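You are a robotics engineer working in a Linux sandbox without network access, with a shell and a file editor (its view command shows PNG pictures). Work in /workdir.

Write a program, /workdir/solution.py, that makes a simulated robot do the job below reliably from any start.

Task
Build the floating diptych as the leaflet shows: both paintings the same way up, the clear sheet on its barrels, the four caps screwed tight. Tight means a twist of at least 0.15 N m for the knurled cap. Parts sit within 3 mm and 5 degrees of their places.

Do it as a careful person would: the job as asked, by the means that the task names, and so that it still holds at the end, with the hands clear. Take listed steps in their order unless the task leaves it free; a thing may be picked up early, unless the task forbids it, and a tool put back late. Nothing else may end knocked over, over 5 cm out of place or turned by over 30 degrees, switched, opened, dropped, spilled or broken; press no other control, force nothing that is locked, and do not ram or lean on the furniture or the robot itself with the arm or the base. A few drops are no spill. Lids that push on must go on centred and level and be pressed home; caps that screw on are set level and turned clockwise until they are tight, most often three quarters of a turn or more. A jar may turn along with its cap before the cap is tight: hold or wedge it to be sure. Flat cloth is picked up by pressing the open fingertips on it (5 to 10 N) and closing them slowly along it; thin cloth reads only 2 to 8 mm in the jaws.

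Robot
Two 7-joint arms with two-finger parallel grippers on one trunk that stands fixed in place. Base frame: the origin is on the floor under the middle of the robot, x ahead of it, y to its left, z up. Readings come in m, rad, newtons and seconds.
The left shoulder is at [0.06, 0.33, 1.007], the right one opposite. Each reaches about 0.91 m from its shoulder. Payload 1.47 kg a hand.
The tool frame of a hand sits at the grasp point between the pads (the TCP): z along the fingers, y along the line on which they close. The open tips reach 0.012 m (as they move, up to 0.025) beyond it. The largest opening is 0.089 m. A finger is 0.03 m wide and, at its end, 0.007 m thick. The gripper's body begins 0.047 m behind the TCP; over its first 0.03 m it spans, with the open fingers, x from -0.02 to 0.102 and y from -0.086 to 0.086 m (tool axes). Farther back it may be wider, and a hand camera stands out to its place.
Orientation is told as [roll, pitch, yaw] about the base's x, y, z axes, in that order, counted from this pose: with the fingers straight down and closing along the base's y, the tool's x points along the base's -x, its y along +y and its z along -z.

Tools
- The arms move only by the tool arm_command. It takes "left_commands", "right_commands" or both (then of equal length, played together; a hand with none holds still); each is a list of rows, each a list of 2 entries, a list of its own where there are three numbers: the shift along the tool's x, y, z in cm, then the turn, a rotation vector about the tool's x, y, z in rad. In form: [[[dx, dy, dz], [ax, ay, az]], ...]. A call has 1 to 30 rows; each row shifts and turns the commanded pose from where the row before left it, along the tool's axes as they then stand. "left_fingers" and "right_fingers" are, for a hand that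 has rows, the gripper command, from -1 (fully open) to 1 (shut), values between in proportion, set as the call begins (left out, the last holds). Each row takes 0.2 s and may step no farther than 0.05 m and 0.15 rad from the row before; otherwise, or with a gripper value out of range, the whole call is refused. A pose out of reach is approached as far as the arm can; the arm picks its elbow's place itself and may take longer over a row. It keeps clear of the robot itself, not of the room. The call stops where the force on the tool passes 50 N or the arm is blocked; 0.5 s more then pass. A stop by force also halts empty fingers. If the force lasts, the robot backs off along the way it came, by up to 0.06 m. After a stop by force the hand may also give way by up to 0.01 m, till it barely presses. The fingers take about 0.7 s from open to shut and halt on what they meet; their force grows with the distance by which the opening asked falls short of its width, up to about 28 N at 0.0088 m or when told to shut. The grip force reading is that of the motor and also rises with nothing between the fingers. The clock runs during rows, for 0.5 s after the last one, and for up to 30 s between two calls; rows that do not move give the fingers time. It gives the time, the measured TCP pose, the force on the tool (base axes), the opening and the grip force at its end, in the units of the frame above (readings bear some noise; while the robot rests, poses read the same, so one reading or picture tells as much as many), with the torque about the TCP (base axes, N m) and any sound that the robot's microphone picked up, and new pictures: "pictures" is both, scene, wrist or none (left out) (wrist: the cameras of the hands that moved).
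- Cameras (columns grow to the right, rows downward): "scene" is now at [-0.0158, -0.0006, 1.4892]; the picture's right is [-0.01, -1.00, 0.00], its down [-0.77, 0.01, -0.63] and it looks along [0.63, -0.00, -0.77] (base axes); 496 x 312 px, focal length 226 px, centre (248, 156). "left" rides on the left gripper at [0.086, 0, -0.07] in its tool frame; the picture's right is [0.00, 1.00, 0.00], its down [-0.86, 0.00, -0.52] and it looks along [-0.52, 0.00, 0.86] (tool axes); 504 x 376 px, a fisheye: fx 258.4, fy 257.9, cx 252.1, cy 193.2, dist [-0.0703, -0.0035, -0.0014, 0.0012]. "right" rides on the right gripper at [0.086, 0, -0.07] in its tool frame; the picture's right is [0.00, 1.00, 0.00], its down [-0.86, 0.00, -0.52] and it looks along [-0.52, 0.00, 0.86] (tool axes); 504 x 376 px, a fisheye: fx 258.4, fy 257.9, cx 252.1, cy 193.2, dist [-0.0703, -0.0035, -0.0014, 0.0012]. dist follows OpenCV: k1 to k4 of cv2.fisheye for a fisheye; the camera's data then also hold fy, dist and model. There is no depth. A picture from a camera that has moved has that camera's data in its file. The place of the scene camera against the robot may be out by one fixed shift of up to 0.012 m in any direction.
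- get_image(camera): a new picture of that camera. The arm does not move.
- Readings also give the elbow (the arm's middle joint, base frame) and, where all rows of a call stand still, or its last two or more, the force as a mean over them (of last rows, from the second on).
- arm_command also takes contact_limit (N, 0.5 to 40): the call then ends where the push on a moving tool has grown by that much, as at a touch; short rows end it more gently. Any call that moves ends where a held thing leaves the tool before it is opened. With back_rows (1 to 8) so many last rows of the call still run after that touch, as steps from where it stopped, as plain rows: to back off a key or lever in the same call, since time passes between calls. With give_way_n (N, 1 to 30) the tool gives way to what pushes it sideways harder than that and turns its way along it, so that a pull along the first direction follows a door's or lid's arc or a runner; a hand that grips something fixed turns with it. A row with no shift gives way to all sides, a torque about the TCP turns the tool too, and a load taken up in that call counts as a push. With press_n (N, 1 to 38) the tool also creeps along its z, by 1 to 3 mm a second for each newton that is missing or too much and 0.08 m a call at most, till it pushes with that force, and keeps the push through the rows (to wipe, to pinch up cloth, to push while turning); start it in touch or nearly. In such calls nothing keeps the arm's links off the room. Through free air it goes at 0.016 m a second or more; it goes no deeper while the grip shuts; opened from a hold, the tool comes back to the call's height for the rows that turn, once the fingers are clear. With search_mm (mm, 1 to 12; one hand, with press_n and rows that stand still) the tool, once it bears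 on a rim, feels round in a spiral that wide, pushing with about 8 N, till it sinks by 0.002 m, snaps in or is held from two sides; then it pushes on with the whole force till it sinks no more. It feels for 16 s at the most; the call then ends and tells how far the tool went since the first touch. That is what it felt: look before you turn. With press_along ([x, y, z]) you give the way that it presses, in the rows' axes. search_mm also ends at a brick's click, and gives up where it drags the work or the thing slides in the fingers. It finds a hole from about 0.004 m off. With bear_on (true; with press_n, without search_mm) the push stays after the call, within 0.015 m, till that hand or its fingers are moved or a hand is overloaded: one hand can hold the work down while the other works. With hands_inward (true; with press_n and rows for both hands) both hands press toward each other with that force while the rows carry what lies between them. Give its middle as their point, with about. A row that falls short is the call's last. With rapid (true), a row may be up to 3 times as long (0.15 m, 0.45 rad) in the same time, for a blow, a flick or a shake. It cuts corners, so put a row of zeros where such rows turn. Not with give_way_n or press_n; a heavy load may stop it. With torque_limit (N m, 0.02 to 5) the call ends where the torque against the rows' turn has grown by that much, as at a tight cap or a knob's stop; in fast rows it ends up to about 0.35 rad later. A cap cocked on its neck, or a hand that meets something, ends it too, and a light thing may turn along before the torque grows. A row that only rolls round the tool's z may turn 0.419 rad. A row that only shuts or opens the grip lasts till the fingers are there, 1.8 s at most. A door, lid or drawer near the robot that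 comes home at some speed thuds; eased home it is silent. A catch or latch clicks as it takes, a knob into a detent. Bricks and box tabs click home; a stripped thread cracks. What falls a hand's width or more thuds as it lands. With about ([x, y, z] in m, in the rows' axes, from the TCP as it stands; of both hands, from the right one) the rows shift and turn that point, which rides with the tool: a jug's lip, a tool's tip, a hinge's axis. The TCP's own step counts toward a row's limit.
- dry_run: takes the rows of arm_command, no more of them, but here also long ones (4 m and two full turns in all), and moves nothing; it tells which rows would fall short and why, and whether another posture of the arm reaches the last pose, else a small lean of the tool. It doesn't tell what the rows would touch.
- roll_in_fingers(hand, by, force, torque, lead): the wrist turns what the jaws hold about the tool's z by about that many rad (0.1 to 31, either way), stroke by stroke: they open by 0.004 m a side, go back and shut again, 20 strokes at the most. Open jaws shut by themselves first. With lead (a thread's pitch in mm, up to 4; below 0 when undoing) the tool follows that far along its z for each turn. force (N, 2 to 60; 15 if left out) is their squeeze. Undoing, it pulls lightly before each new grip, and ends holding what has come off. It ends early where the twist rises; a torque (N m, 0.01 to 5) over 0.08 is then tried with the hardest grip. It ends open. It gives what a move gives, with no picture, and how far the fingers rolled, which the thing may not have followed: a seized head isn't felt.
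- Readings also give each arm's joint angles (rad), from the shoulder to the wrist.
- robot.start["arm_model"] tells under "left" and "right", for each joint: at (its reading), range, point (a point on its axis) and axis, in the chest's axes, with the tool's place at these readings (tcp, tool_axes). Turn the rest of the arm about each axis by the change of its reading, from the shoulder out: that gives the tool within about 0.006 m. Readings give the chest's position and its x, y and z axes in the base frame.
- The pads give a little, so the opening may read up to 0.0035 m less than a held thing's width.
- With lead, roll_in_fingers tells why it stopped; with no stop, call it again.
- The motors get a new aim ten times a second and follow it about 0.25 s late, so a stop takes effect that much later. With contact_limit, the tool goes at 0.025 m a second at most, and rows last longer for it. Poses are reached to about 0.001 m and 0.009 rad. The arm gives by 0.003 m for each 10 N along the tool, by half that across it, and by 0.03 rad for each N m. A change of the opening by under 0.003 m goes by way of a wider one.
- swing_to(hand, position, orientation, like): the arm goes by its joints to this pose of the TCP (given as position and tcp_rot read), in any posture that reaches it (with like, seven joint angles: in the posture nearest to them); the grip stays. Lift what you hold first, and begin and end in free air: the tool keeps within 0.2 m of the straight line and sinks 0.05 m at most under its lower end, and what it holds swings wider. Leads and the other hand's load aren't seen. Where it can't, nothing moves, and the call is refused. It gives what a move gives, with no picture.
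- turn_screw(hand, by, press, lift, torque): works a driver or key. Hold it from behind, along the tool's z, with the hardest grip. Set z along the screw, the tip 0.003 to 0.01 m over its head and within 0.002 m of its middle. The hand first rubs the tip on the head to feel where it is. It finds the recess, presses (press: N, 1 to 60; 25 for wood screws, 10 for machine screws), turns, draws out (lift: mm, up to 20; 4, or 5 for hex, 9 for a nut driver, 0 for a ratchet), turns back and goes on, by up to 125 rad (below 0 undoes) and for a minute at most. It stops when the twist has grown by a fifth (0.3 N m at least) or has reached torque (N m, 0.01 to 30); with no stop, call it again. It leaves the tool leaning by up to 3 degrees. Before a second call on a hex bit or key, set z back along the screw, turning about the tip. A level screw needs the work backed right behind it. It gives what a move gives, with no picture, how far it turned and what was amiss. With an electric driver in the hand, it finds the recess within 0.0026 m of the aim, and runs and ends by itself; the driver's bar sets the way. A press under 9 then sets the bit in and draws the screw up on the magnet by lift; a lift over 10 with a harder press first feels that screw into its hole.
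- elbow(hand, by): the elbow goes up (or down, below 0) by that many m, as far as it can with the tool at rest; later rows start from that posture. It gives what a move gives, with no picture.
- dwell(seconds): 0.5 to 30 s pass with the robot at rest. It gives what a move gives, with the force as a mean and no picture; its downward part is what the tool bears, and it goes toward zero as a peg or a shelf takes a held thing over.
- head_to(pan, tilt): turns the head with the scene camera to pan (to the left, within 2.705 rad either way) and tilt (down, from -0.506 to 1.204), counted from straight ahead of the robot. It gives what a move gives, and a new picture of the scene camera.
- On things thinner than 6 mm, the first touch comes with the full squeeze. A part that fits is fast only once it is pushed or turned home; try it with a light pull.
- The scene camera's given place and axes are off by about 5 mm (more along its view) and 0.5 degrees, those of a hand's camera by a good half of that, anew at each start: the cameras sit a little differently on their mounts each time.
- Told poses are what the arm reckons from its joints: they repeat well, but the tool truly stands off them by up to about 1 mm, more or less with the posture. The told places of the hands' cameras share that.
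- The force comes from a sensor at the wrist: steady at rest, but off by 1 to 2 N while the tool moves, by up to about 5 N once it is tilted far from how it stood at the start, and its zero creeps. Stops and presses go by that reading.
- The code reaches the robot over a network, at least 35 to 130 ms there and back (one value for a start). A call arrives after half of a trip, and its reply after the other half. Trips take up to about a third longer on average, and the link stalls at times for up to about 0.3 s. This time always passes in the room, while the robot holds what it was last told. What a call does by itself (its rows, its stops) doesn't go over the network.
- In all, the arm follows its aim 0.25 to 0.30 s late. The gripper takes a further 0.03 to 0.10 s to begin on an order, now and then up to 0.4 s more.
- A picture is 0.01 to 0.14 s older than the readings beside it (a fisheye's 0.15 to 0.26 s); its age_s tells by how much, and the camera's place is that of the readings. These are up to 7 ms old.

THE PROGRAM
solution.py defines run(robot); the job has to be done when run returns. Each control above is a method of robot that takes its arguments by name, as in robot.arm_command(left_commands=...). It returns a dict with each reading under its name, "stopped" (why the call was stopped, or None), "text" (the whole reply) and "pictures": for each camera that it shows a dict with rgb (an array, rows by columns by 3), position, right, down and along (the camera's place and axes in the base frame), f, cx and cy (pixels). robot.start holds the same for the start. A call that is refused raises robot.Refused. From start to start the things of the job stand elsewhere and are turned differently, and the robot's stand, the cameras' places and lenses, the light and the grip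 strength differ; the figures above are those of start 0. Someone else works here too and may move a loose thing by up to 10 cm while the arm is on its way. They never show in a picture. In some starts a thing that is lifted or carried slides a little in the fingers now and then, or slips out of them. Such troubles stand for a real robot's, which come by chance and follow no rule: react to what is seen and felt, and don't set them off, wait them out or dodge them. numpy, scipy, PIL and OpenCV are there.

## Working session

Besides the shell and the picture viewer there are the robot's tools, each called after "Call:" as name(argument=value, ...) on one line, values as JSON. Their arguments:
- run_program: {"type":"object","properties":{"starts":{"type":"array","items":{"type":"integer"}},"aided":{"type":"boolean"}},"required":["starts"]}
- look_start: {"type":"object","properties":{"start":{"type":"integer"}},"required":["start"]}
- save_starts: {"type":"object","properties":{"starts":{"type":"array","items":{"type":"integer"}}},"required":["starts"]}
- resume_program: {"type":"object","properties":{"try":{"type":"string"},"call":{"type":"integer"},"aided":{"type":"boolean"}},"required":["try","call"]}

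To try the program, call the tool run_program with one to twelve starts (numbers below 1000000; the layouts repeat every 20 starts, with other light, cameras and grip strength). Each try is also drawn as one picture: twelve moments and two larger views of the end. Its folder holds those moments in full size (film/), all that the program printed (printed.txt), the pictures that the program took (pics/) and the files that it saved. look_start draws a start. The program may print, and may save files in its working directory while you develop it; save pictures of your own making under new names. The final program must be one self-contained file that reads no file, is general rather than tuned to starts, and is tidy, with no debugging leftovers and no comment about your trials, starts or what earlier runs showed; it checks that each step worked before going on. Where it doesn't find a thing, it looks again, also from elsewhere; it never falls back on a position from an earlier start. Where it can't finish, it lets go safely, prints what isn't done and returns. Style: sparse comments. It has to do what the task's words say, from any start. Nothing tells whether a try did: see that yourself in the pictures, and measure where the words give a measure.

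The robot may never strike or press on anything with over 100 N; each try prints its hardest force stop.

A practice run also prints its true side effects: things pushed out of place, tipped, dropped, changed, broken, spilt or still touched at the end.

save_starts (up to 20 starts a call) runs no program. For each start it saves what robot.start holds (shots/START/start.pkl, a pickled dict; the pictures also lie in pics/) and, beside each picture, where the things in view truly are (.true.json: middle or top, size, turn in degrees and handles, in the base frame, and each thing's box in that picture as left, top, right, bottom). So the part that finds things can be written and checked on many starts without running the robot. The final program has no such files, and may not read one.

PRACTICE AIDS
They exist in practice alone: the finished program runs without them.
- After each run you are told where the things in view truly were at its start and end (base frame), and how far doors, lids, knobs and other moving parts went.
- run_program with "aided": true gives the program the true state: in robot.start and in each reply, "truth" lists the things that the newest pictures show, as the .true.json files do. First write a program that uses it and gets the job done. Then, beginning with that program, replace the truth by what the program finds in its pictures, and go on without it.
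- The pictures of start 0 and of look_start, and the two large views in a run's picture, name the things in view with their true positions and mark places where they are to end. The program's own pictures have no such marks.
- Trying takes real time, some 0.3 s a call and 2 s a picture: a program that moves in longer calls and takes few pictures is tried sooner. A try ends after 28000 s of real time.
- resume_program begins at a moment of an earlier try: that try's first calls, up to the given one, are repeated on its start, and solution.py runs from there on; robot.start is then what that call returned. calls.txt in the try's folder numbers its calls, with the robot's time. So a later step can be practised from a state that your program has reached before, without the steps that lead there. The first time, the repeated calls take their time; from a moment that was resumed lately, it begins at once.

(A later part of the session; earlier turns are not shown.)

View /workdir/v/a.png

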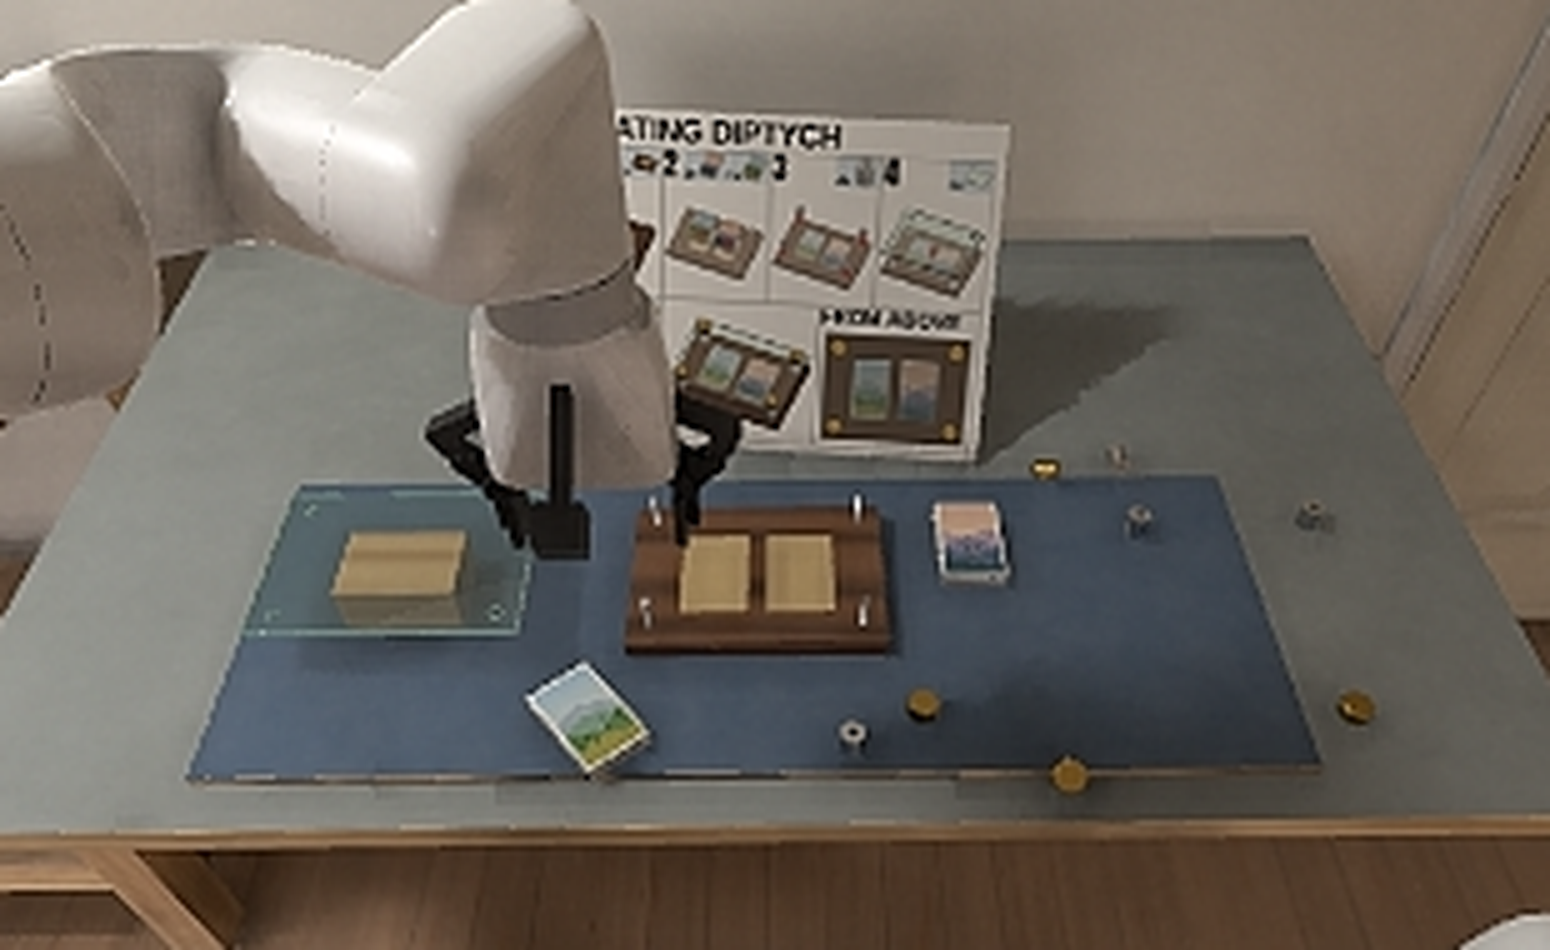

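View /workdir/v/b.png

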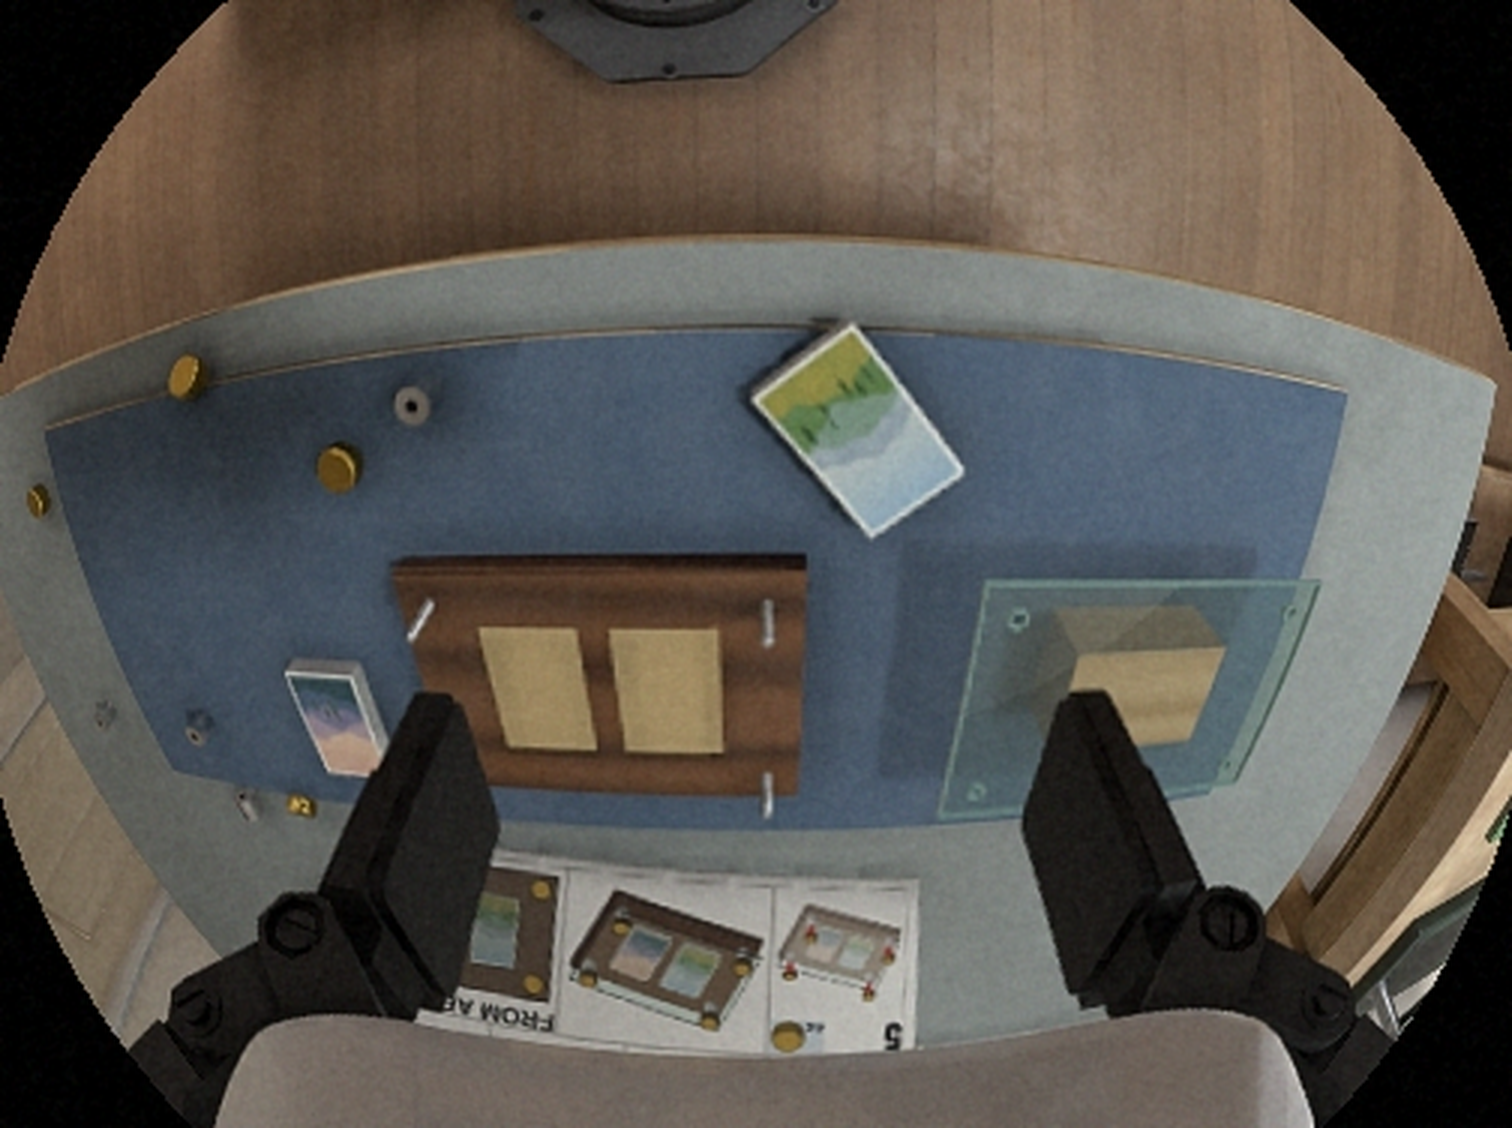

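```bash
cd /workdir; cat > tr.py <<'E'
import json,sys
def truth(s):
    out={}
    for c in ('scene','left','right'):
        for t in json.load(open(f'shots/{s}/pics/000_{c}.true.json'))['things']:
            out[(t['name'],tuple(t['centre']))]=t
    return list(out.values())
if __name__=='__main__':
  for s in range(20):
    print('--',s)
    for t in sorted(truth(s),key=lambda t:t['name']): print('  ',t['name'][:14].ljust(14),t['centre'],t['yaw'],t['tilt'],t['foot_top_z'],t['size'] if t['name'][0] in 'bw' else '', [k for k in t if k not in('name','centre','yaw','tilt','foot_top_z','size','box')] or '')
E
python3 tr.py
```

```text
-- 0
   blue work boar [0.605, 0.02, 0.767] -90.0 0 [0.74, 0.794] [0.88, 0.33, 0.054] 
   clear cover sh [0.625, 0.32, 0.796] -90.0 0 [0.794, 0.798]  
   evening painti [0.675, -0.17, 0.756] -90.0 0 [0.749, 0.764]  
   knurled cap    [0.497, -0.113, 0.756] -62.0 0 [0.749, 0.763]  
   knurled cap    [0.433, -0.22, 0.753] -61.0 33 [0.737, 0.768]  
   knurled cap    [0.497, -0.464, 0.747] 152.0 0 [0.74, 0.754]  
   knurled cap    [0.777, -0.256, 0.753] -141.0 32 [0.737, 0.768]  
   spacer barrel  [0.713, -0.491, 0.751] 164.0 0 [0.74, 0.762]  
   spacer barrel  [0.463, -0.055, 0.76] 145.0 0 [0.749, 0.771]  
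   spacer barrel  [0.794, -0.33, 0.749] 93.0 90 [0.737, 0.761]  
   spacer barrel  [0.696, -0.325, 0.76] -179.0 0 [0.749, 0.771]  
   summer paintin [0.487, 0.153, 0.756] -51.0 0 [0.749, 0.764]  
   walnut plaque  [0.635, 0.02, 0.774] -90.0 0 [0.749, 0.8] [0.22, 0.16, 0.051] 
-- 1
   blue work boar [0.505, 0.12, 0.767] -90.0 0 [0.74, 0.794] [0.88, 0.33, 0.054] 
   clear cover sh [0.525, 0.42, 0.796] -90.0 0 [0.794, 0.798]  
   diptych leafle [0.821, 0.159, 0.873] -99.0 0 [0.74, 1.005]  
   evening painti [0.725, -0.136, 0.747] -53.0 0 [0.74, 0.755]  
   knurled cap    [0.43, -0.375, 0.747] -83.0 0 [0.74, 0.754]  
   knurled cap    [0.426, 0.003, 0.756] -65.0 0 [0.749, 0.763]  
   knurled cap    [0.348, -0.091, 0.756] 50.0 0 [0.749, 0.763]  
   knurled cap    [0.601, -0.328, 0.753] -151.0 33 [0.737, 0.768]  
   spacer barrel  [0.621, -0.075, 0.76] 155.0 0 [0.749, 0.771]  
   spacer barrel  [0.648, 0.027, 0.76] 105.0 0 [0.749, 0.771]  
   spacer barrel  [0.657, -0.276, 0.76] 66.0 0 [0.749, 0.771]  
   spacer barrel  [0.54, -0.072, 0.76] 45.0 0 [0.749, 0.771]  
   summer paintin [0.381, -0.274, 0.756] -52.0 0 [0.749, 0.764]  
   walnut plaque  [0.535, 0.12, 0.774] -90.0 0 [0.749, 0.8] [0.22, 0.16, 0.051] 
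-- 2
   blue work boar [0.555, 0.02, 0.767] -90.0 0 [0.74, 0.794] [0.88, 0.33, 0.054] 
   clear cover sh [0.575, 0.32, 0.796] -90.0 0 [0.794, 0.798]  
   evening painti [0.751, -0.274, 0.753] -151.0 7 [0.74, 0.766]  
   knurled cap    [0.665, -0.178, 0.756] -40.0 0 [0.749, 0.763]  
   knurled cap    [0.665, -0.416, 0.756] 62.0 0 [0.749, 0.763]  
   knurled cap    [0.672, -0.284, 0.756] 84.0 0 [0.749, 0.763]  
   knurled cap    [0.541, -0.401, 0.756] 145.0 0 [0.749, 0.763]  
   spacer barrel  [0.396, -0.326, 0.76] 96.0 0 [0.749, 0.771]  
   spacer barrel  [0.416, 0.001, 0.76] -155.0 0 [0.749, 0.771]  
   spacer barrel  [0.473, -0.046, 0.76] 137.0 0 [0.749, 0.771]  
   spacer barrel  [0.504, -0.358, 0.76] 64.0 0 [0.749, 0.771]  
   summer paintin [0.474, -0.213, 0.756] -5.0 0 [0.749, 0.764]  
   walnut plaque  [0.585, 0.02, 0.774] -90.0 0 [0.749, 0.8] [0.22, 0.16, 0.051] 
-- 3
   blue work boar [0.455, 0.02, 0.767] -90.0 0 [0.74, 0.794] [0.88, 0.33, 0.054] 
   clear cover sh [0.475, 0.32, 0.796] -90.0 0 [0.794, 0.798]  
   diptych leafle [0.74, 0.144, 0.873] -93.0 0 [0.74, 1.005]  
   evening painti [0.334, -0.008, 0.756] -131.0 0 [0.749, 0.764]  
   knurled cap    [0.557, -0.226, 0.756] -15.0 0 [0.749, 0.763]  
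   knurled cap    [0.282, -0.175, 0.752] -165.0 30 [0.739, 0.766]  
   knurled cap    [0.338, -0.427, 0.753] -76.0 35 [0.739, 0.767]  
   knurled cap    [0.309, -0.282, 0.756] 46.0 0 [0.749, 0.763]  
   spacer barrel  [0.439, -0.437, 0.749] -170.0 90 [0.74, 0.758]  
   spacer barrel  [0.295, -0.331, 0.76] -171.0 0 [0.749, 0.771]  
   spacer barrel  [0.301, -0.133, 0.76] -118.0 0 [0.749, 0.771]  
   spacer barrel  [0.526, -0.286, 0.76] 137.0 0 [0.749, 0.771]  
   summer paintin [0.406, -0.201, 0.756] 139.0 0 [0.749, 0.764]  
   walnut plaque  [0.485, 0.02, 0.774] -90.0 0 [0.749, 0.8] [0.22, 0.16, 0.051] 
-- 4
   blue work boar [0.505, 0.02, 0.767] -90.0 0 [0.74, 0.794] [0.88, 0.33, 0.054] 
   clear cover sh [0.525, 0.32, 0.796] -90.0 0 [0.794, 0.798]  
   evening painti [0.691, -0.273, 0.753] 19.0 9 [0.74, 0.767]  
   knurled cap    [0.368, -0.305, 0.756] -127.0 0 [0.749, 0.763]  
   knurled cap    [0.556, -0.259, 0.756] -157.0 0 [0.749, 0.763]  
   knurled cap    [0.564, -0.377, 0.756] -79.0 0 [0.749, 0.763]  
   knurled cap    [0.596, -0.133, 0.756] 128.0 0 [0.749, 0.763]  
   spacer barrel  [0.654, -0.171, 0.76] 18.0 0 [0.749, 0.771]  
   spacer barrel  [0.541, -0.203, 0.76] 144.0 0 [0.749, 0.771]  
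   spacer barrel  [0.648, -0.415, 0.76] -41.0 0 [0.749, 0.771]  
   spacer barrel  [0.528, -0.313, 0.76] -106.0 0 [0.749, 0.771]  
   summer paintin [0.353, -0.216, 0.756] 70.0 0 [0.749, 0.764]  
   walnut plaque  [0.535, 0.02, 0.774] -90.0 0 [0.749, 0.8] [0.22, 0.16, 0.051] 
-- 5
   blue work boar [0.405, 0.12, 0.767] -90.0 0 [0.74, 0.794] [0.88, 0.33, 0.054] 
   clear cover sh [0.425, 0.42, 0.796] -90.0 0 [0.794, 0.798]  
   diptych leafle [0.687, 0.079, 0.873] -91.0 0 [0.74, 1.005]  
   evening painti [0.395, -0.072, 0.756] 123.0 0 [0.749, 0.764]  
   knurled cap    [0.44, -0.15, 0.756] -71.0 0 [0.749, 0.763]  
   knurled cap    [0.488, -0.297, 0.756] 86.0 0 [0.749, 0.763]  
   knurled cap    [0.233, -0.314, 0.753] -153.0 33 [0.738, 0.768]  
   knurled cap    [0.305, -0.115, 0.756] -168.0 0 [0.749, 0.763]  
   spacer barrel  [0.556, -0.207, 0.76] -95.0 0 [0.749, 0.771]  
   spacer barrel  [0.319, 0.139, 0.76] -91.0 0 [0.749, 0.771]  
   spacer barrel  [0.355, -0.364, 0.751] -95.0 0 [0.74, 0.762]  
   spacer barrel  [0.346, -0.213, 0.76] -66.0 0 [0.749, 0.771]  
   summer paintin [0.242, -0.101, 0.756] -12.0 0 [0.749, 0.764]  
   walnut plaque  [0.435, 0.12, 0.774] -90.0 0 [0.749, 0.8] [0.22, 0.16, 0.051] 
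-- 6
   blue work boar [0.455, 0.12, 0.767] -90.0 0 [0.74, 0.794] [0.88, 0.33, 0.054] 
   clear cover sh [0.475, 0.42, 0.796] -90.0 0 [0.794, 0.798]  
   diptych leafle [0.769, 0.128, 0.873] -86.0 0 [0.74, 1.005]  
   evening painti [0.309, 0.095, 0.756] 86.0 0 [0.749, 0.764]  
   knurled cap    [0.377, 0.023, 0.756] 96.0 0 [0.749, 0.763]  
   knurled cap    [0.385, -0.378, 0.747] 178.0 0 [0.74, 0.754]  
   knurled cap    [0.329, -0.156, 0.756] -179.0 0 [0.749, 0.763]  
   knurled cap    [0.323, -0.273, 0.756] -91.0 0 [0.749, 0.763]  
   spacer barrel  [0.591, -0.051, 0.76] -117.0 0 [0.749, 0.771]  
   spacer barrel  [0.613, -0.212, 0.76] -163.0 0 [0.749, 0.771]  
   spacer barrel  [0.292, -0.194, 0.76] -94.0 0 [0.749, 0.771]  
   spacer barrel  [0.701, -0.126, 0.751] 179.0 0 [0.74, 0.762]  
   summer paintin [0.536, -0.207, 0.756] 83.0 0 [0.749, 0.764]  
   walnut plaque  [0.485, 0.12, 0.774] -90.0 0 [0.749, 0.8] [0.22, 0.16, 0.051] 
-- 7
   blue work boar [0.405, 0.12, 0.767] -90.0 0 [0.74, 0.794] [0.88, 0.33, 0.054] 
   clear cover sh [0.425, 0.42, 0.796] -90.0 0 [0.794, 0.798]  
   diptych leafle [0.713, 0.193, 0.873] -86.0 0 [0.74, 1.005]  
   evening painti [0.61, -0.127, 0.753] 109.0 6 [0.74, 0.765]  
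   knurled cap    [0.407, -0.211, 0.756] -79.0 0 [0.749, 0.763]  
   knurled cap    [0.226, -0.058, 0.747] -50.0 0 [0.74, 0.754]  
   knurled cap    [0.317, -0.24, 0.756] 124.0 0 [0.749, 0.763]  
   knurled cap    [0.568, -0.278, 0.756] -29.0 0 [0.749, 0.763]  
   spacer barrel  [0.52, -0.288, 0.76] 152.0 0 [0.749, 0.771]  
   spacer barrel  [0.244, -0.135, 0.76] -147.0 0 [0.749, 0.771]  
   spacer barrel  [0.303, 0.104, 0.76] -130.0 0 [0.749, 0.771]  
   spacer barrel  [0.448, -0.279, 0.76] -84.0 0 [0.749, 0.771]  
   summer paintin [0.402, -0.081, 0.756] 12.0 0 [0.749, 0.764]  
   walnut plaque  [0.435, 0.12, 0.774] -90.0 0 [0.749, 0.8] [0.22, 0.16, 0.051] 
-- 8
   blue work boar [0.405, 0.07, 0.767] -90.0 0 [0.74, 0.794] [0.88, 0.33, 0.054] 
   clear cover sh [0.425, 0.37, 0.796] -90.0 0 [0.794, 0.798]  
   diptych leafle [0.676, 0.125, 0.873] -90.0 0 [0.74, 1.005]  
   evening painti [0.593, -0.332, 0.754] 56.0 7 [0.74, 0.768]  
   knurled cap    [0.473, -0.259, 0.756] 170.0 0 [0.749, 0.763]  
   knurled cap    [0.365, -0.356, 0.756] 66.0 0 [0.749, 0.763]  
   knurled cap    [0.247, -0.285, 0.756] 64.0 0 [0.749, 0.763]  
   knurled cap    [0.436, -0.402, 0.747] -18.0 0 [0.74, 0.754]  
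   spacer barrel  [0.444, -0.091, 0.76] 142.0 0 [0.749, 0.771]  
   spacer barrel  [0.716, -0.158, 0.751] -72.0 0 [0.74, 0.762]  
   spacer barrel  [0.55, -0.126, 0.76] 128.0 0 [0.749, 0.771]  
   spacer barrel  [0.548, -0.252, 0.76] 142.0 0 [0.749, 0.771]  
   summer paintin [0.353, -0.147, 0.756] 47.0 0 [0.749, 0.764]  
   walnut plaque  [0.435, 0.07, 0.774] -90.0 0 [0.749, 0.8] [0.22, 0.16, 0.051] 
-- 9
   blue work boar [0.505, -0.03, 0.767] -90.0 0 [0.74, 0.794] [0.88, 0.33, 0.054] 
   clear cover sh [0.525, 0.27, 0.796] -90.0 0 [0.794, 0.798]  
   diptych leafle [0.786, -0.056, 0.873] -90.0 0 [0.74, 1.005]  
   evening painti [0.46, -0.404, 0.756] 146.0 0 [0.749, 0.764]  
   knurled cap    [0.677, -0.348, 0.753] -109.0 32 [0.738, 0.767]  
   knurled cap    [0.631, -0.479, 0.752] -19.0 28 [0.738, 0.766]  
   knurled cap    [0.36, -0.402, 0.756] -81.0 0 [0.749, 0.763]  
   knurled cap    [0.548, -0.361, 0.756] 28.0 0 [0.749, 0.763]  
   spacer barrel  [0.382, -0.119, 0.76] -71.0 0 [0.749, 0.771]  
   spacer barrel  [0.357, -0.364, 0.76] -7.0 0 [0.749, 0.771]  
   spacer barrel  [0.353, -0.451, 0.76] 89.0 0 [0.749, 0.771]  
   spacer barrel  [0.624, -0.264, 0.76] -158.0 0 [0.749, 0.771]  
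   summer paintin [0.375, -0.054, 0.756] -83.0 0 [0.749, 0.764]  
   walnut plaque  [0.535, -0.03, 0.774] -90.0 0 [0.749, 0.8] [0.22, 0.16, 0.051] 
-- 10
   blue work boar [0.555, 0.12, 0.767] -90.0 0 [0.74, 0.794] [0.88, 0.33, 0.054] 
   clear cover sh [0.575, 0.42, 0.796] -90.0 0 [0.794, 0.798]  
   evening painti [0.617, -0.395, 0.747] 77.0 0 [0.74, 0.755]  
   knurled cap    [0.444, -0.371, 0.747] 70.0 0 [0.74, 0.754]  
   knurled cap    [0.555, -0.272, 0.756] -117.0 0 [0.749, 0.763]  
   knurled cap    [0.393, -0.214, 0.756] 40.0 0 [0.749, 0.763]  
   knurled cap    [0.409, -0.101, 0.756] -162.0 0 [0.749, 0.763]  
   spacer barrel  [0.774, -0.245, 0.751] 49.0 0 [0.74, 0.762]  
   spacer barrel  [0.516, -0.363, 0.751] -160.0 0 [0.74, 0.762]  
   spacer barrel  [0.451, -0.05, 0.76] 138.0 0 [0.749, 0.771]  
   spacer barrel  [0.82, -0.133, 0.751] 90.0 0 [0.74, 0.762]  
   summer paintin [0.526, -0.07, 0.756] 18.0 0 [0.749, 0.764]  
   walnut plaque  [0.585, 0.12, 0.774] -90.0 0 [0.749, 0.8] [0.22, 0.16, 0.051] 
-- 11
   blue work boar [0.555, 0.12, 0.767] -90.0 0 [0.74, 0.794] [0.88, 0.33, 0.054] 
   clear cover sh [0.575, 0.42, 0.796] -90.0 0 [0.794, 0.798]  
   evening painti [0.614, -0.146, 0.756] -148.0 0 [0.749, 0.764]  
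   knurled cap    [0.535, -0.219, 0.756] -39.0 0 [0.749, 0.763]  
   knurled cap    [0.529, -0.162, 0.756] -38.0 0 [0.749, 0.763]  
   knurled cap    [0.382, -0.185, 0.752] 164.0 32 [0.738, 0.766]  
   knurled cap    [0.514, -0.38, 0.747] 156.0 0 [0.74, 0.754]  
   spacer barrel  [0.545, -0.047, 0.76] -57.0 0 [0.749, 0.771]  
   spacer barrel  [0.411, -0.124, 0.76] -103.0 0 [0.749, 0.771]  
   spacer barrel  [0.57, -0.4, 0.751] -11.0 0 [0.74, 0.762]  
   spacer barrel  [0.435, 0.024, 0.76] 72.0 0 [0.749, 0.771]  
   summer paintin [0.413, -0.068, 0.756] -92.0 0 [0.749, 0.764]  
   walnut plaque  [0.585, 0.12, 0.774] -90.0 0 [0.749, 0.8] [0.22, 0.16, 0.051] 
-- 12
   blue work boar [0.555, 0.12, 0.767] -90.0 0 [0.74, 0.794] [0.88, 0.33, 0.054] 
   clear cover sh [0.575, 0.42, 0.796] -90.0 0 [0.794, 0.798]  
   evening painti [0.393, 0.052, 0.756] -165.0 0 [0.749, 0.764]  
   knurled cap    [0.513, -0.148, 0.756] 111.0 0 [0.749, 0.763]  
   knurled cap    [0.673, -0.31, 0.756] -171.0 0 [0.749, 0.763]  
   knurled cap    [0.593, -0.201, 0.756] 97.0 0 [0.749, 0.763]  
   knurled cap    [0.364, -0.128, 0.747] -19.0 0 [0.74, 0.754]  
   spacer barrel  [0.414, -0.362, 0.751] -40.0 0 [0.74, 0.762]  
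   spacer barrel  [0.534, -0.332, 0.749] -1.0 90 [0.737, 0.761]  
   spacer barrel  [0.625, -0.317, 0.76] 59.0 0 [0.749, 0.771]  
   spacer barrel  [0.635, -0.197, 0.76] -56.0 0 [0.749, 0.771]  
   summer paintin [0.436, -0.06, 0.756] 104.0 0 [0.749, 0.764]  
   walnut plaque  [0.585, 0.12, 0.774] -90.0 0 [0.749, 0.8] [0.22, 0.16, 0.051] 
-- 13
   blue work boar [0.505, 0.02, 0.767] -90.0 0 [0.74, 0.794] [0.88, 0.33, 0.054] 
   clear cover sh [0.525, 0.32, 0.796] -90.0 0 [0.794, 0.798]  
   diptych leafle [0.786, 0.077, 0.873] -89.0 0 [0.74, 1.005]  
   evening painti [0.411, -0.445, 0.752] 91.0 10 [0.74, 0.765]  
   knurled cap    [0.759, -0.335, 0.747] -169.0 0 [0.74, 0.754]  
   knurled cap    [0.37, -0.122, 0.756] 33.0 0 [0.749, 0.763]  
   knurled cap    [0.345, -0.34, 0.756] -60.0 0 [0.749, 0.763]  
   knurled cap    [0.81, -0.369, 0.747] -47.0 0 [0.74, 0.754]  
   spacer barrel  [0.643, -0.346, 0.76] 58.0 0 [0.749, 0.771]  
   spacer barrel  [0.418, 0.026, 0.76] 17.0 0 [0.749, 0.771]  
   spacer barrel  [0.63, -0.463, 0.751] 134.0 0 [0.74, 0.762]  
   spacer barrel  [0.464, -0.256, 0.76] -66.0 0 [0.749, 0.771]  
   summer paintin [0.696, -0.257, 0.753] -99.0 7 [0.74, 0.767]  
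   walnut plaque  [0.535, 0.02, 0.774] -90.0 0 [0.749, 0.8] [0.22, 0.16, 0.051] 
-- 14
   blue work boar [0.505, 0.07, 0.767] -90.0 0 [0.74, 0.794] [0.88, 0.33, 0.054] 
   clear cover sh [0.525, 0.37, 0.796] -90.0 0 [0.794, 0.798]  
   evening painti [0.394, 0.022, 0.756] -96.0 0 [0.749, 0.764]  
   knurled cap    [0.36, -0.203, 0.756] -60.0 0 [0.749, 0.763]  
   knurled cap    [0.335, -0.256, 0.754] 4.0 41 [0.74, 0.768]  
   knurled cap    [0.599, -0.171, 0.756] -162.0 0 [0.749, 0.763]  
   knurled cap    [0.401, -0.328, 0.756] -65.0 0 [0.749, 0.763]  
   spacer barrel  [0.47, -0.336, 0.76] 13.0 0 [0.749, 0.771]  
   spacer barrel  [0.714, -0.281, 0.751] -137.0 0 [0.74, 0.762]  
   spacer barrel  [0.641, -0.02, 0.76] -90.0 0 [0.749, 0.771]  
   spacer barrel  [0.432, -0.207, 0.76] -72.0 0 [0.749, 0.771]  
   summer paintin [0.4, -0.117, 0.756] -111.0 0 [0.749, 0.764]  
   walnut plaque  [0.535, 0.07, 0.774] -90.0 0 [0.749, 0.8] [0.22, 0.16, 0.051] 
-- 15
   blue work boar [0.405, 0.12, 0.767] -90.0 0 [0.74, 0.794] [0.88, 0.33, 0.054] 
   clear cover sh [0.425, 0.42, 0.796] -90.0 0 [0.794, 0.798]  
   diptych leafle [0.711, 0.179, 0.873] -97.0 0 [0.74, 1.005]  
   evening painti [0.278, 0.115, 0.756] -107.0 0 [0.749, 0.764]  
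   knurled cap    [0.559, -0.315, 0.756] 113.0 0 [0.749, 0.763]  
   knurled cap    [0.28, -0.303, 0.756] -13.0 0 [0.749, 0.763]  
   knurled cap    [0.383, -0.314, 0.756] -112.0 0 [0.749, 0.763]  
   knurled cap    [0.451, -0.079, 0.756] 124.0 0 [0.749, 0.763]  
   spacer barrel  [0.653, -0.131, 0.751] -102.0 0 [0.74, 0.762]  
   spacer barrel  [0.212, -0.186, 0.751] 116.0 0 [0.74, 0.762]  
   spacer barrel  [0.545, 0.009, 0.76] 154.0 0 [0.749, 0.771]  
   spacer barrel  [0.312, 0.033, 0.76] 110.0 0 [0.749, 0.771]  
   summer paintin [0.279, -0.05, 0.756] 17.0 0 [0.749, 0.764]  
   walnut plaque  [0.435, 0.12, 0.774] -90.0 0 [0.749, 0.8] [0.22, 0.16, 0.051] 
-- 16
   blue work boar [0.555, -0.03, 0.767] -90.0 0 [0.74, 0.794] [0.88, 0.33, 0.054] 
   clear cover sh [0.575, 0.27, 0.796] -90.0 0 [0.794, 0.798]  
   evening painti [0.568, -0.465, 0.756] 63.0 0 [0.749, 0.764]  
   knurled cap    [0.53, -0.231, 0.756] 160.0 0 [0.749, 0.763]  
   knurled cap    [0.823, -0.431, 0.747] 10.0 0 [0.74, 0.754]  
   knurled cap    [0.666, -0.323, 0.756] -23.0 0 [0.749, 0.763]  
   knurled cap    [0.674, -0.256, 0.756] 157.0 0 [0.749, 0.763]  
   spacer barrel  [0.594, -0.267, 0.76] -99.0 0 [0.749, 0.771]  
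   spacer barrel  [0.443, -0.446, 0.76] -85.0 0 [0.749, 0.771]  
   spacer barrel  [0.527, -0.358, 0.76] 65.0 0 [0.749, 0.771]  
   spacer barrel  [0.485, -0.356, 0.76] 117.0 0 [0.749, 0.771]  
   summer paintin [0.411, -0.188, 0.756] 61.0 0 [0.749, 0.764]  
   walnut plaque  [0.585, -0.03, 0.774] -90.0 0 [0.749, 0.8] [0.22, 0.16, 0.051] 
-- 17
   blue work boar [0.505, 0.02, 0.767] -90.0 0 [0.74, 0.794] [0.88, 0.33, 0.054] 
   clear cover sh [0.525, 0.32, 0.796] -90.0 0 [0.794, 0.798]  
   evening painti [0.509, -0.423, 0.756] 80.0 15 [0.74, 0.772]  
   knurled cap    [0.343, -0.093, 0.756] -142.0 0 [0.749, 0.763]  
   knurled cap    [0.411, -0.114, 0.756] -112.0 0 [0.749, 0.763]  
   knurled cap    [0.602, -0.344, 0.756] -175.0 0 [0.749, 0.763]  
   knurled cap    [0.56, -0.205, 0.756] 92.0 0 [0.749, 0.763]  
   spacer barrel  [0.757, -0.344, 0.751] 103.0 0 [0.74, 0.762]  
   spacer barrel  [0.646, -0.272, 0.76] -29.0 0 [0.749, 0.771]  
   spacer barrel  [0.35, -0.149, 0.76] 119.0 0 [0.749, 0.771]  
   spacer barrel  [0.391, -0.2, 0.76] 157.0 0 [0.749, 0.771]  
   summer paintin [0.337, -0.327, 0.756] 175.0 17 [0.74, 0.772]  
   walnut plaque  [0.535, 0.02, 0.774] -90.0 0 [0.749, 0.8] [0.22, 0.16, 0.051] 
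-- 18
   blue work boar [0.505, 0.12, 0.767] -90.0 0 [0.74, 0.794] [0.88, 0.33, 0.054] 
   clear cover sh [0.525, 0.42, 0.796] -90.0 0 [0.794, 0.798]  
   diptych leafle [0.793, 0.132, 0.873] -89.0 0 [0.74, 1.005]  
   evening painti [0.596, -0.098, 0.756] 0.0 0 [0.749, 0.764]  
   knurled cap    [0.605, -0.301, 0.756] 35.0 0 [0.749, 0.763]  
   knurled cap    [0.354, -0.096, 0.756] -170.0 0 [0.749, 0.763]  
   knurled cap    [0.518, -0.294, 0.756] 143.0 0 [0.749, 0.763]  
   knurled cap    [0.45, -0.306, 0.756] 12.0 0 [0.749, 0.763]  
   spacer barrel  [0.584, -0.202, 0.76] -61.0 0 [0.749, 0.771]  
   spacer barrel  [0.668, -0.302, 0.76] 3.0 0 [0.749, 0.771]  
   spacer barrel  [0.648, -0.17, 0.76] 73.0 0 [0.749, 0.771]  
   spacer barrel  [0.438, -0.231, 0.76] 114.0 0 [0.749, 0.771]  
   summer paintin [0.381, 0.039, 0.756] 98.0 0 [0.749, 0.764]  
   walnut plaque  [0.535, 0.12, 0.774] -90.0 0 [0.749, 0.8] [0.22, 0.16, 0.051] 
-- 19
   blue work boar [0.555, 0.02, 0.767] -90.0 0 [0.74, 0.794] [0.88, 0.33, 0.054] 
   clear cover sh [0.575, 0.32, 0.796] -90.0 0 [0.794, 0.798]  
   evening painti [0.662, -0.18, 0.756] -122.0 0 [0.749, 0.764]  
   knurled cap    [0.771, -0.293, 0.747] -27.0 0 [0.74, 0.754]  
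   knurled cap    [0.384, -0.229, 0.753] 87.0 39 [0.739, 0.767]  
   knurled cap    [0.57, -0.289, 0.756] 32.0 0 [0.749, 0.763]  
   knurled cap    [0.552, -0.427, 0.753] 25.0 33 [0.737, 0.768]  
   spacer barrel  [0.455, 0.017, 0.76] -37.0 0 [0.749, 0.771]  
   spacer barrel  [0.688, -0.342, 0.76] 175.0 0 [0.749, 0.771]  
   spacer barrel  [0.689, 0.031, 0.76] -79.0 0 [0.749, 0.771]  
   spacer barrel  [0.361, -0.173, 0.749] -96.0 90 [0.737, 0.761]  
   summer paintin [0.422, -0.11, 0.756] 113.0 0 [0.749, 0.764]  
   walnut plaque  [0.585, 0.02, 0.774] -90.0 0 [0.749, 0.8] [0.22, 0.16, 0.051] 
```

```bash
cd /workdir; python3 -c "
from PIL import Image
import pickle
for k in range(2):
  W=Image.new('RGB',(496*3,312*4))
  for i in range(10):
    d=pickle.load(open(f'shots/{k*10+i}/start.pkl','rb'))
    W.paste(Image.fromarray(d['pictures']['scene']['rgb']),(496*(i%3),312*(i//3)))
  W.save(f'v/m{k}.png')
"
```

```text
(no output)
```

View /workdir/v/m0.png

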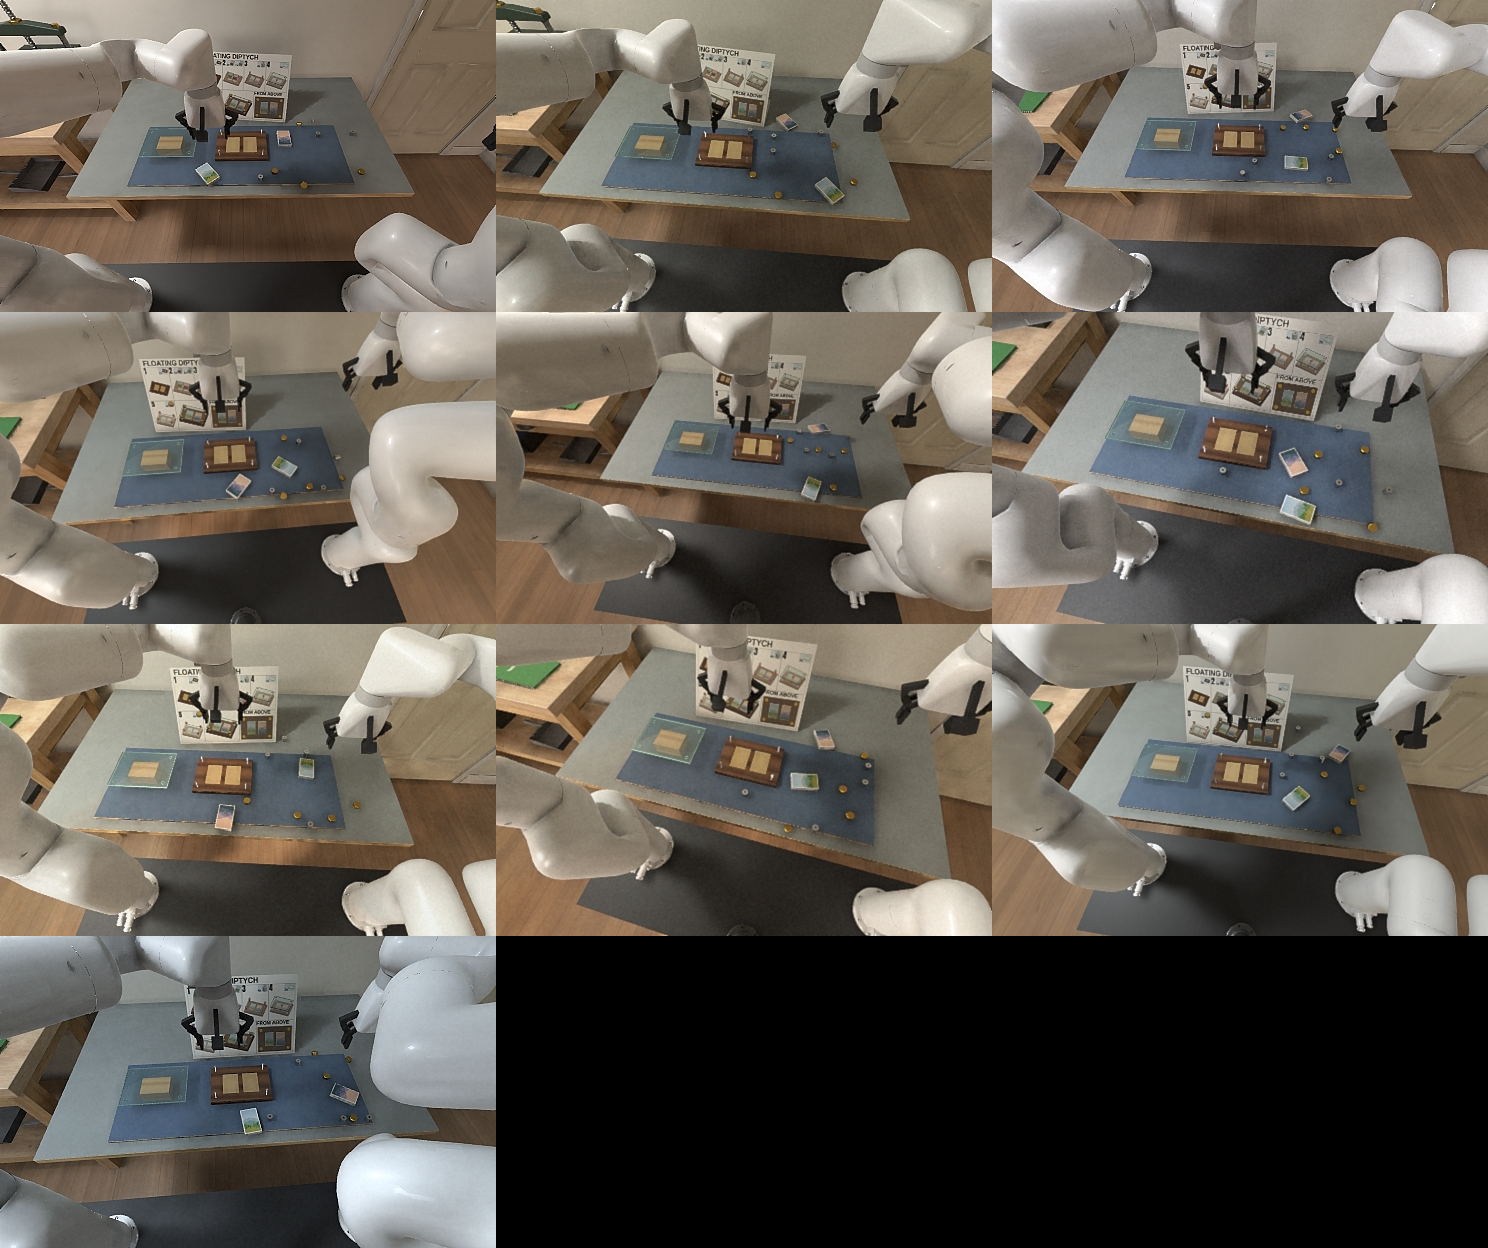

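View /workdir/v/m1.png

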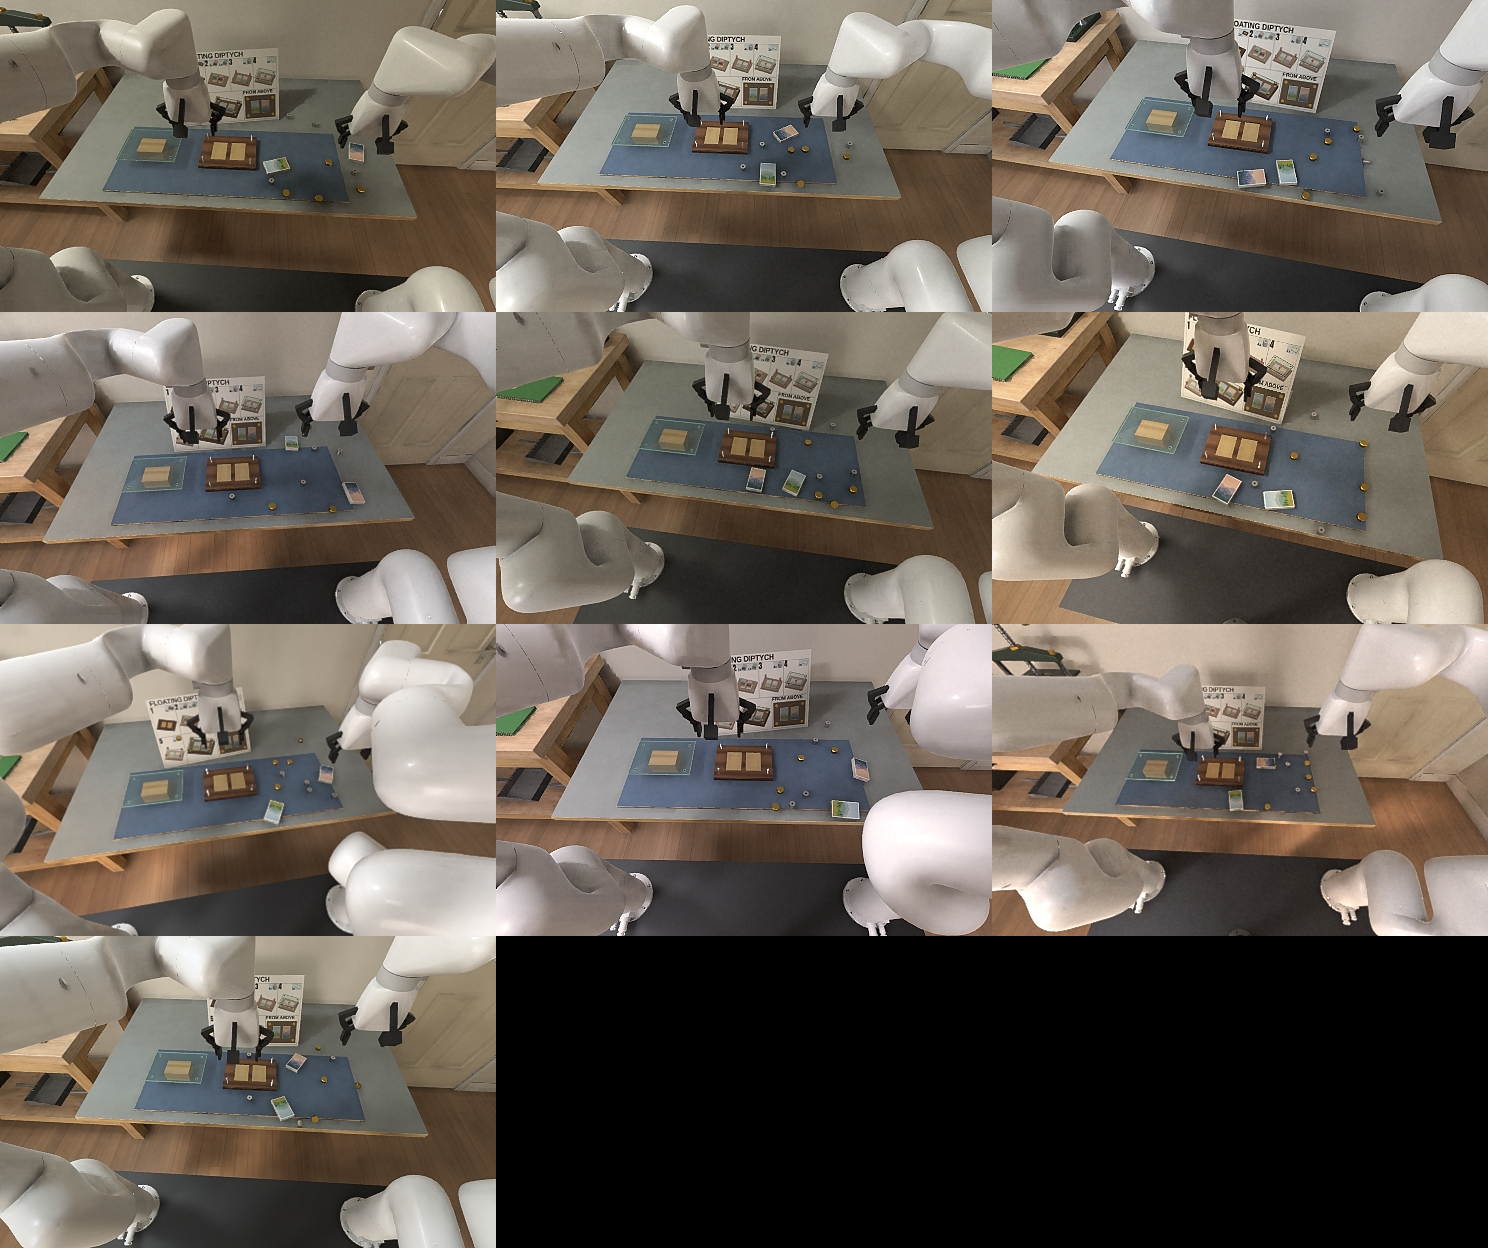

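```bash
cd /workdir; mkdir -p src; cat > src/base0.py <<'E'
import math, pickle
import numpy as np, cv2
from scipy.spatial.transform import Rotation as Rot
DOWN = np.diag([-1.0, 1.0, -1.0])
def rpy(r,p,y): return Rot.from_euler('xyz',[r,p,y]).as_matrix()@DOWN
class B:
    def __init__(s,robot):
        s.r=robot; s.last=dict(robot.start); s.n=0
    def upd(s,o):
        s.last.update(o); return o
    def pose(s,h):
        return np.array(s.last[h+'_position'],float), rpy(*s.last[h+'_tcp_rot'])
    def rows(s,h,p,R,step=0.045,ang=0.14,start=None):
        p0,R0=start or s.pose(h)
        p=np.array(p,float)
        if R is None: R=R0
        rv=Rot.from_matrix(R0.T@R).as_rotvec()
        n=max(1,math.ceil(np.linalg.norm(p-p0)/step),math.ceil(np.linalg.norm(rv)/ang))
        out=[]
        for i in range(n):
            Ri=R0@Rot.from_rotvec(rv*i/n).as_matrix()
            out.append([(Ri.T@(p-p0)/n*100).tolist(),(rv/n).tolist()])
        return out
    def go(s,h,p,R=None,grip=None,step=0.045,ang=0.14,**k):
        rows=s.rows(h,p,R,step,ang)
        while rows:
            a={h+'_commands':rows[:30]}; rows=rows[30:]
            if grip is not None: a[h+'_fingers']=grip
            o=s.upd(s.r.arm_command(**a,**k))
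            if o['stopped']: print('STOP',o['stopped']); break
        return o
    def fing(s,h,g,n=3,**k):
        return s.upd(s.r.arm_command(**{h+'_commands':[[[0,0,0],[0,0,0]]]*n,h+'_fingers':g},**k))
    def pic(s,c,name=None):
        o=s.r.get_image(camera=c); p=o['pictures'][c]
        s.n+=1
        pickle.dump((p,{k:v for k,v in s.last.items() if k not in('pictures','arm_model')}),open(f'p_{name or s.n}.pkl','wb'))
        return p
    def show(s,h,tag=''):
        l=s.last
        print(tag,'t',l['clock'],'p',l[h+'_position'],'r',l[h+'_tcp_rot'],'F',l[h+'_force'],'T',l[h+'_ft_torque'],'w',l[h+'_width'],l[h+'_grasp_force'],'q',l[h+'_joint angles'],l['stopped'])
E
cat src/base0.py > solution.py; cat >> solution.py <<'E'
def run(robot):
    b=B(robot)
    T={t['name']:t for t in robot.start['truth']}
    print(robot.start['truth'])
    print([m for m in dir(robot) if not m.startswith('_')])
    o=b.go('left',[0.40,0.19,1.0],rpy(0,-0.8,0)); print(o['text']); print({k:v for k,v in o.items() if k not in('text','truth')})
    b.pic('left','l0')
    o=b.go('left',[0.53,0.19,0.93],rpy(0,-0.9,0)); b.show('left'); b.pic('left','l1')
    o=b.go('left',[0.58,0.26,0.92],rpy(0,-0.9,0)); b.show('left'); b.pic('left','l2')
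    o=b.go('left',[0.58,0.12,0.92],rpy(0,-0.9,0)); b.show('left'); b.pic('left','l3')
    o=b.go('left',[0.45,0.12,0.95],rpy(0,0,0)); b.show('left')
    o=b.go('left',[0.435,0.12,0.87],rpy(0,0,0)); b.show('left'); b.pic('left','l4')
    o=b.go('left',[0.40,0.12,0.85],rpy(0,0,0)); b.show('left'); b.pic('left','l5')
    o=b.go('left',[0.425,0.42,0.9],rpy(0,0,0)); b.show('left'); b.pic('left','l6')
    o=b.r.head_to(pan=0.0,tilt=0.9); print(o['text'])
    b.pic('scene','s0')
E
```

```text
(no output)
```

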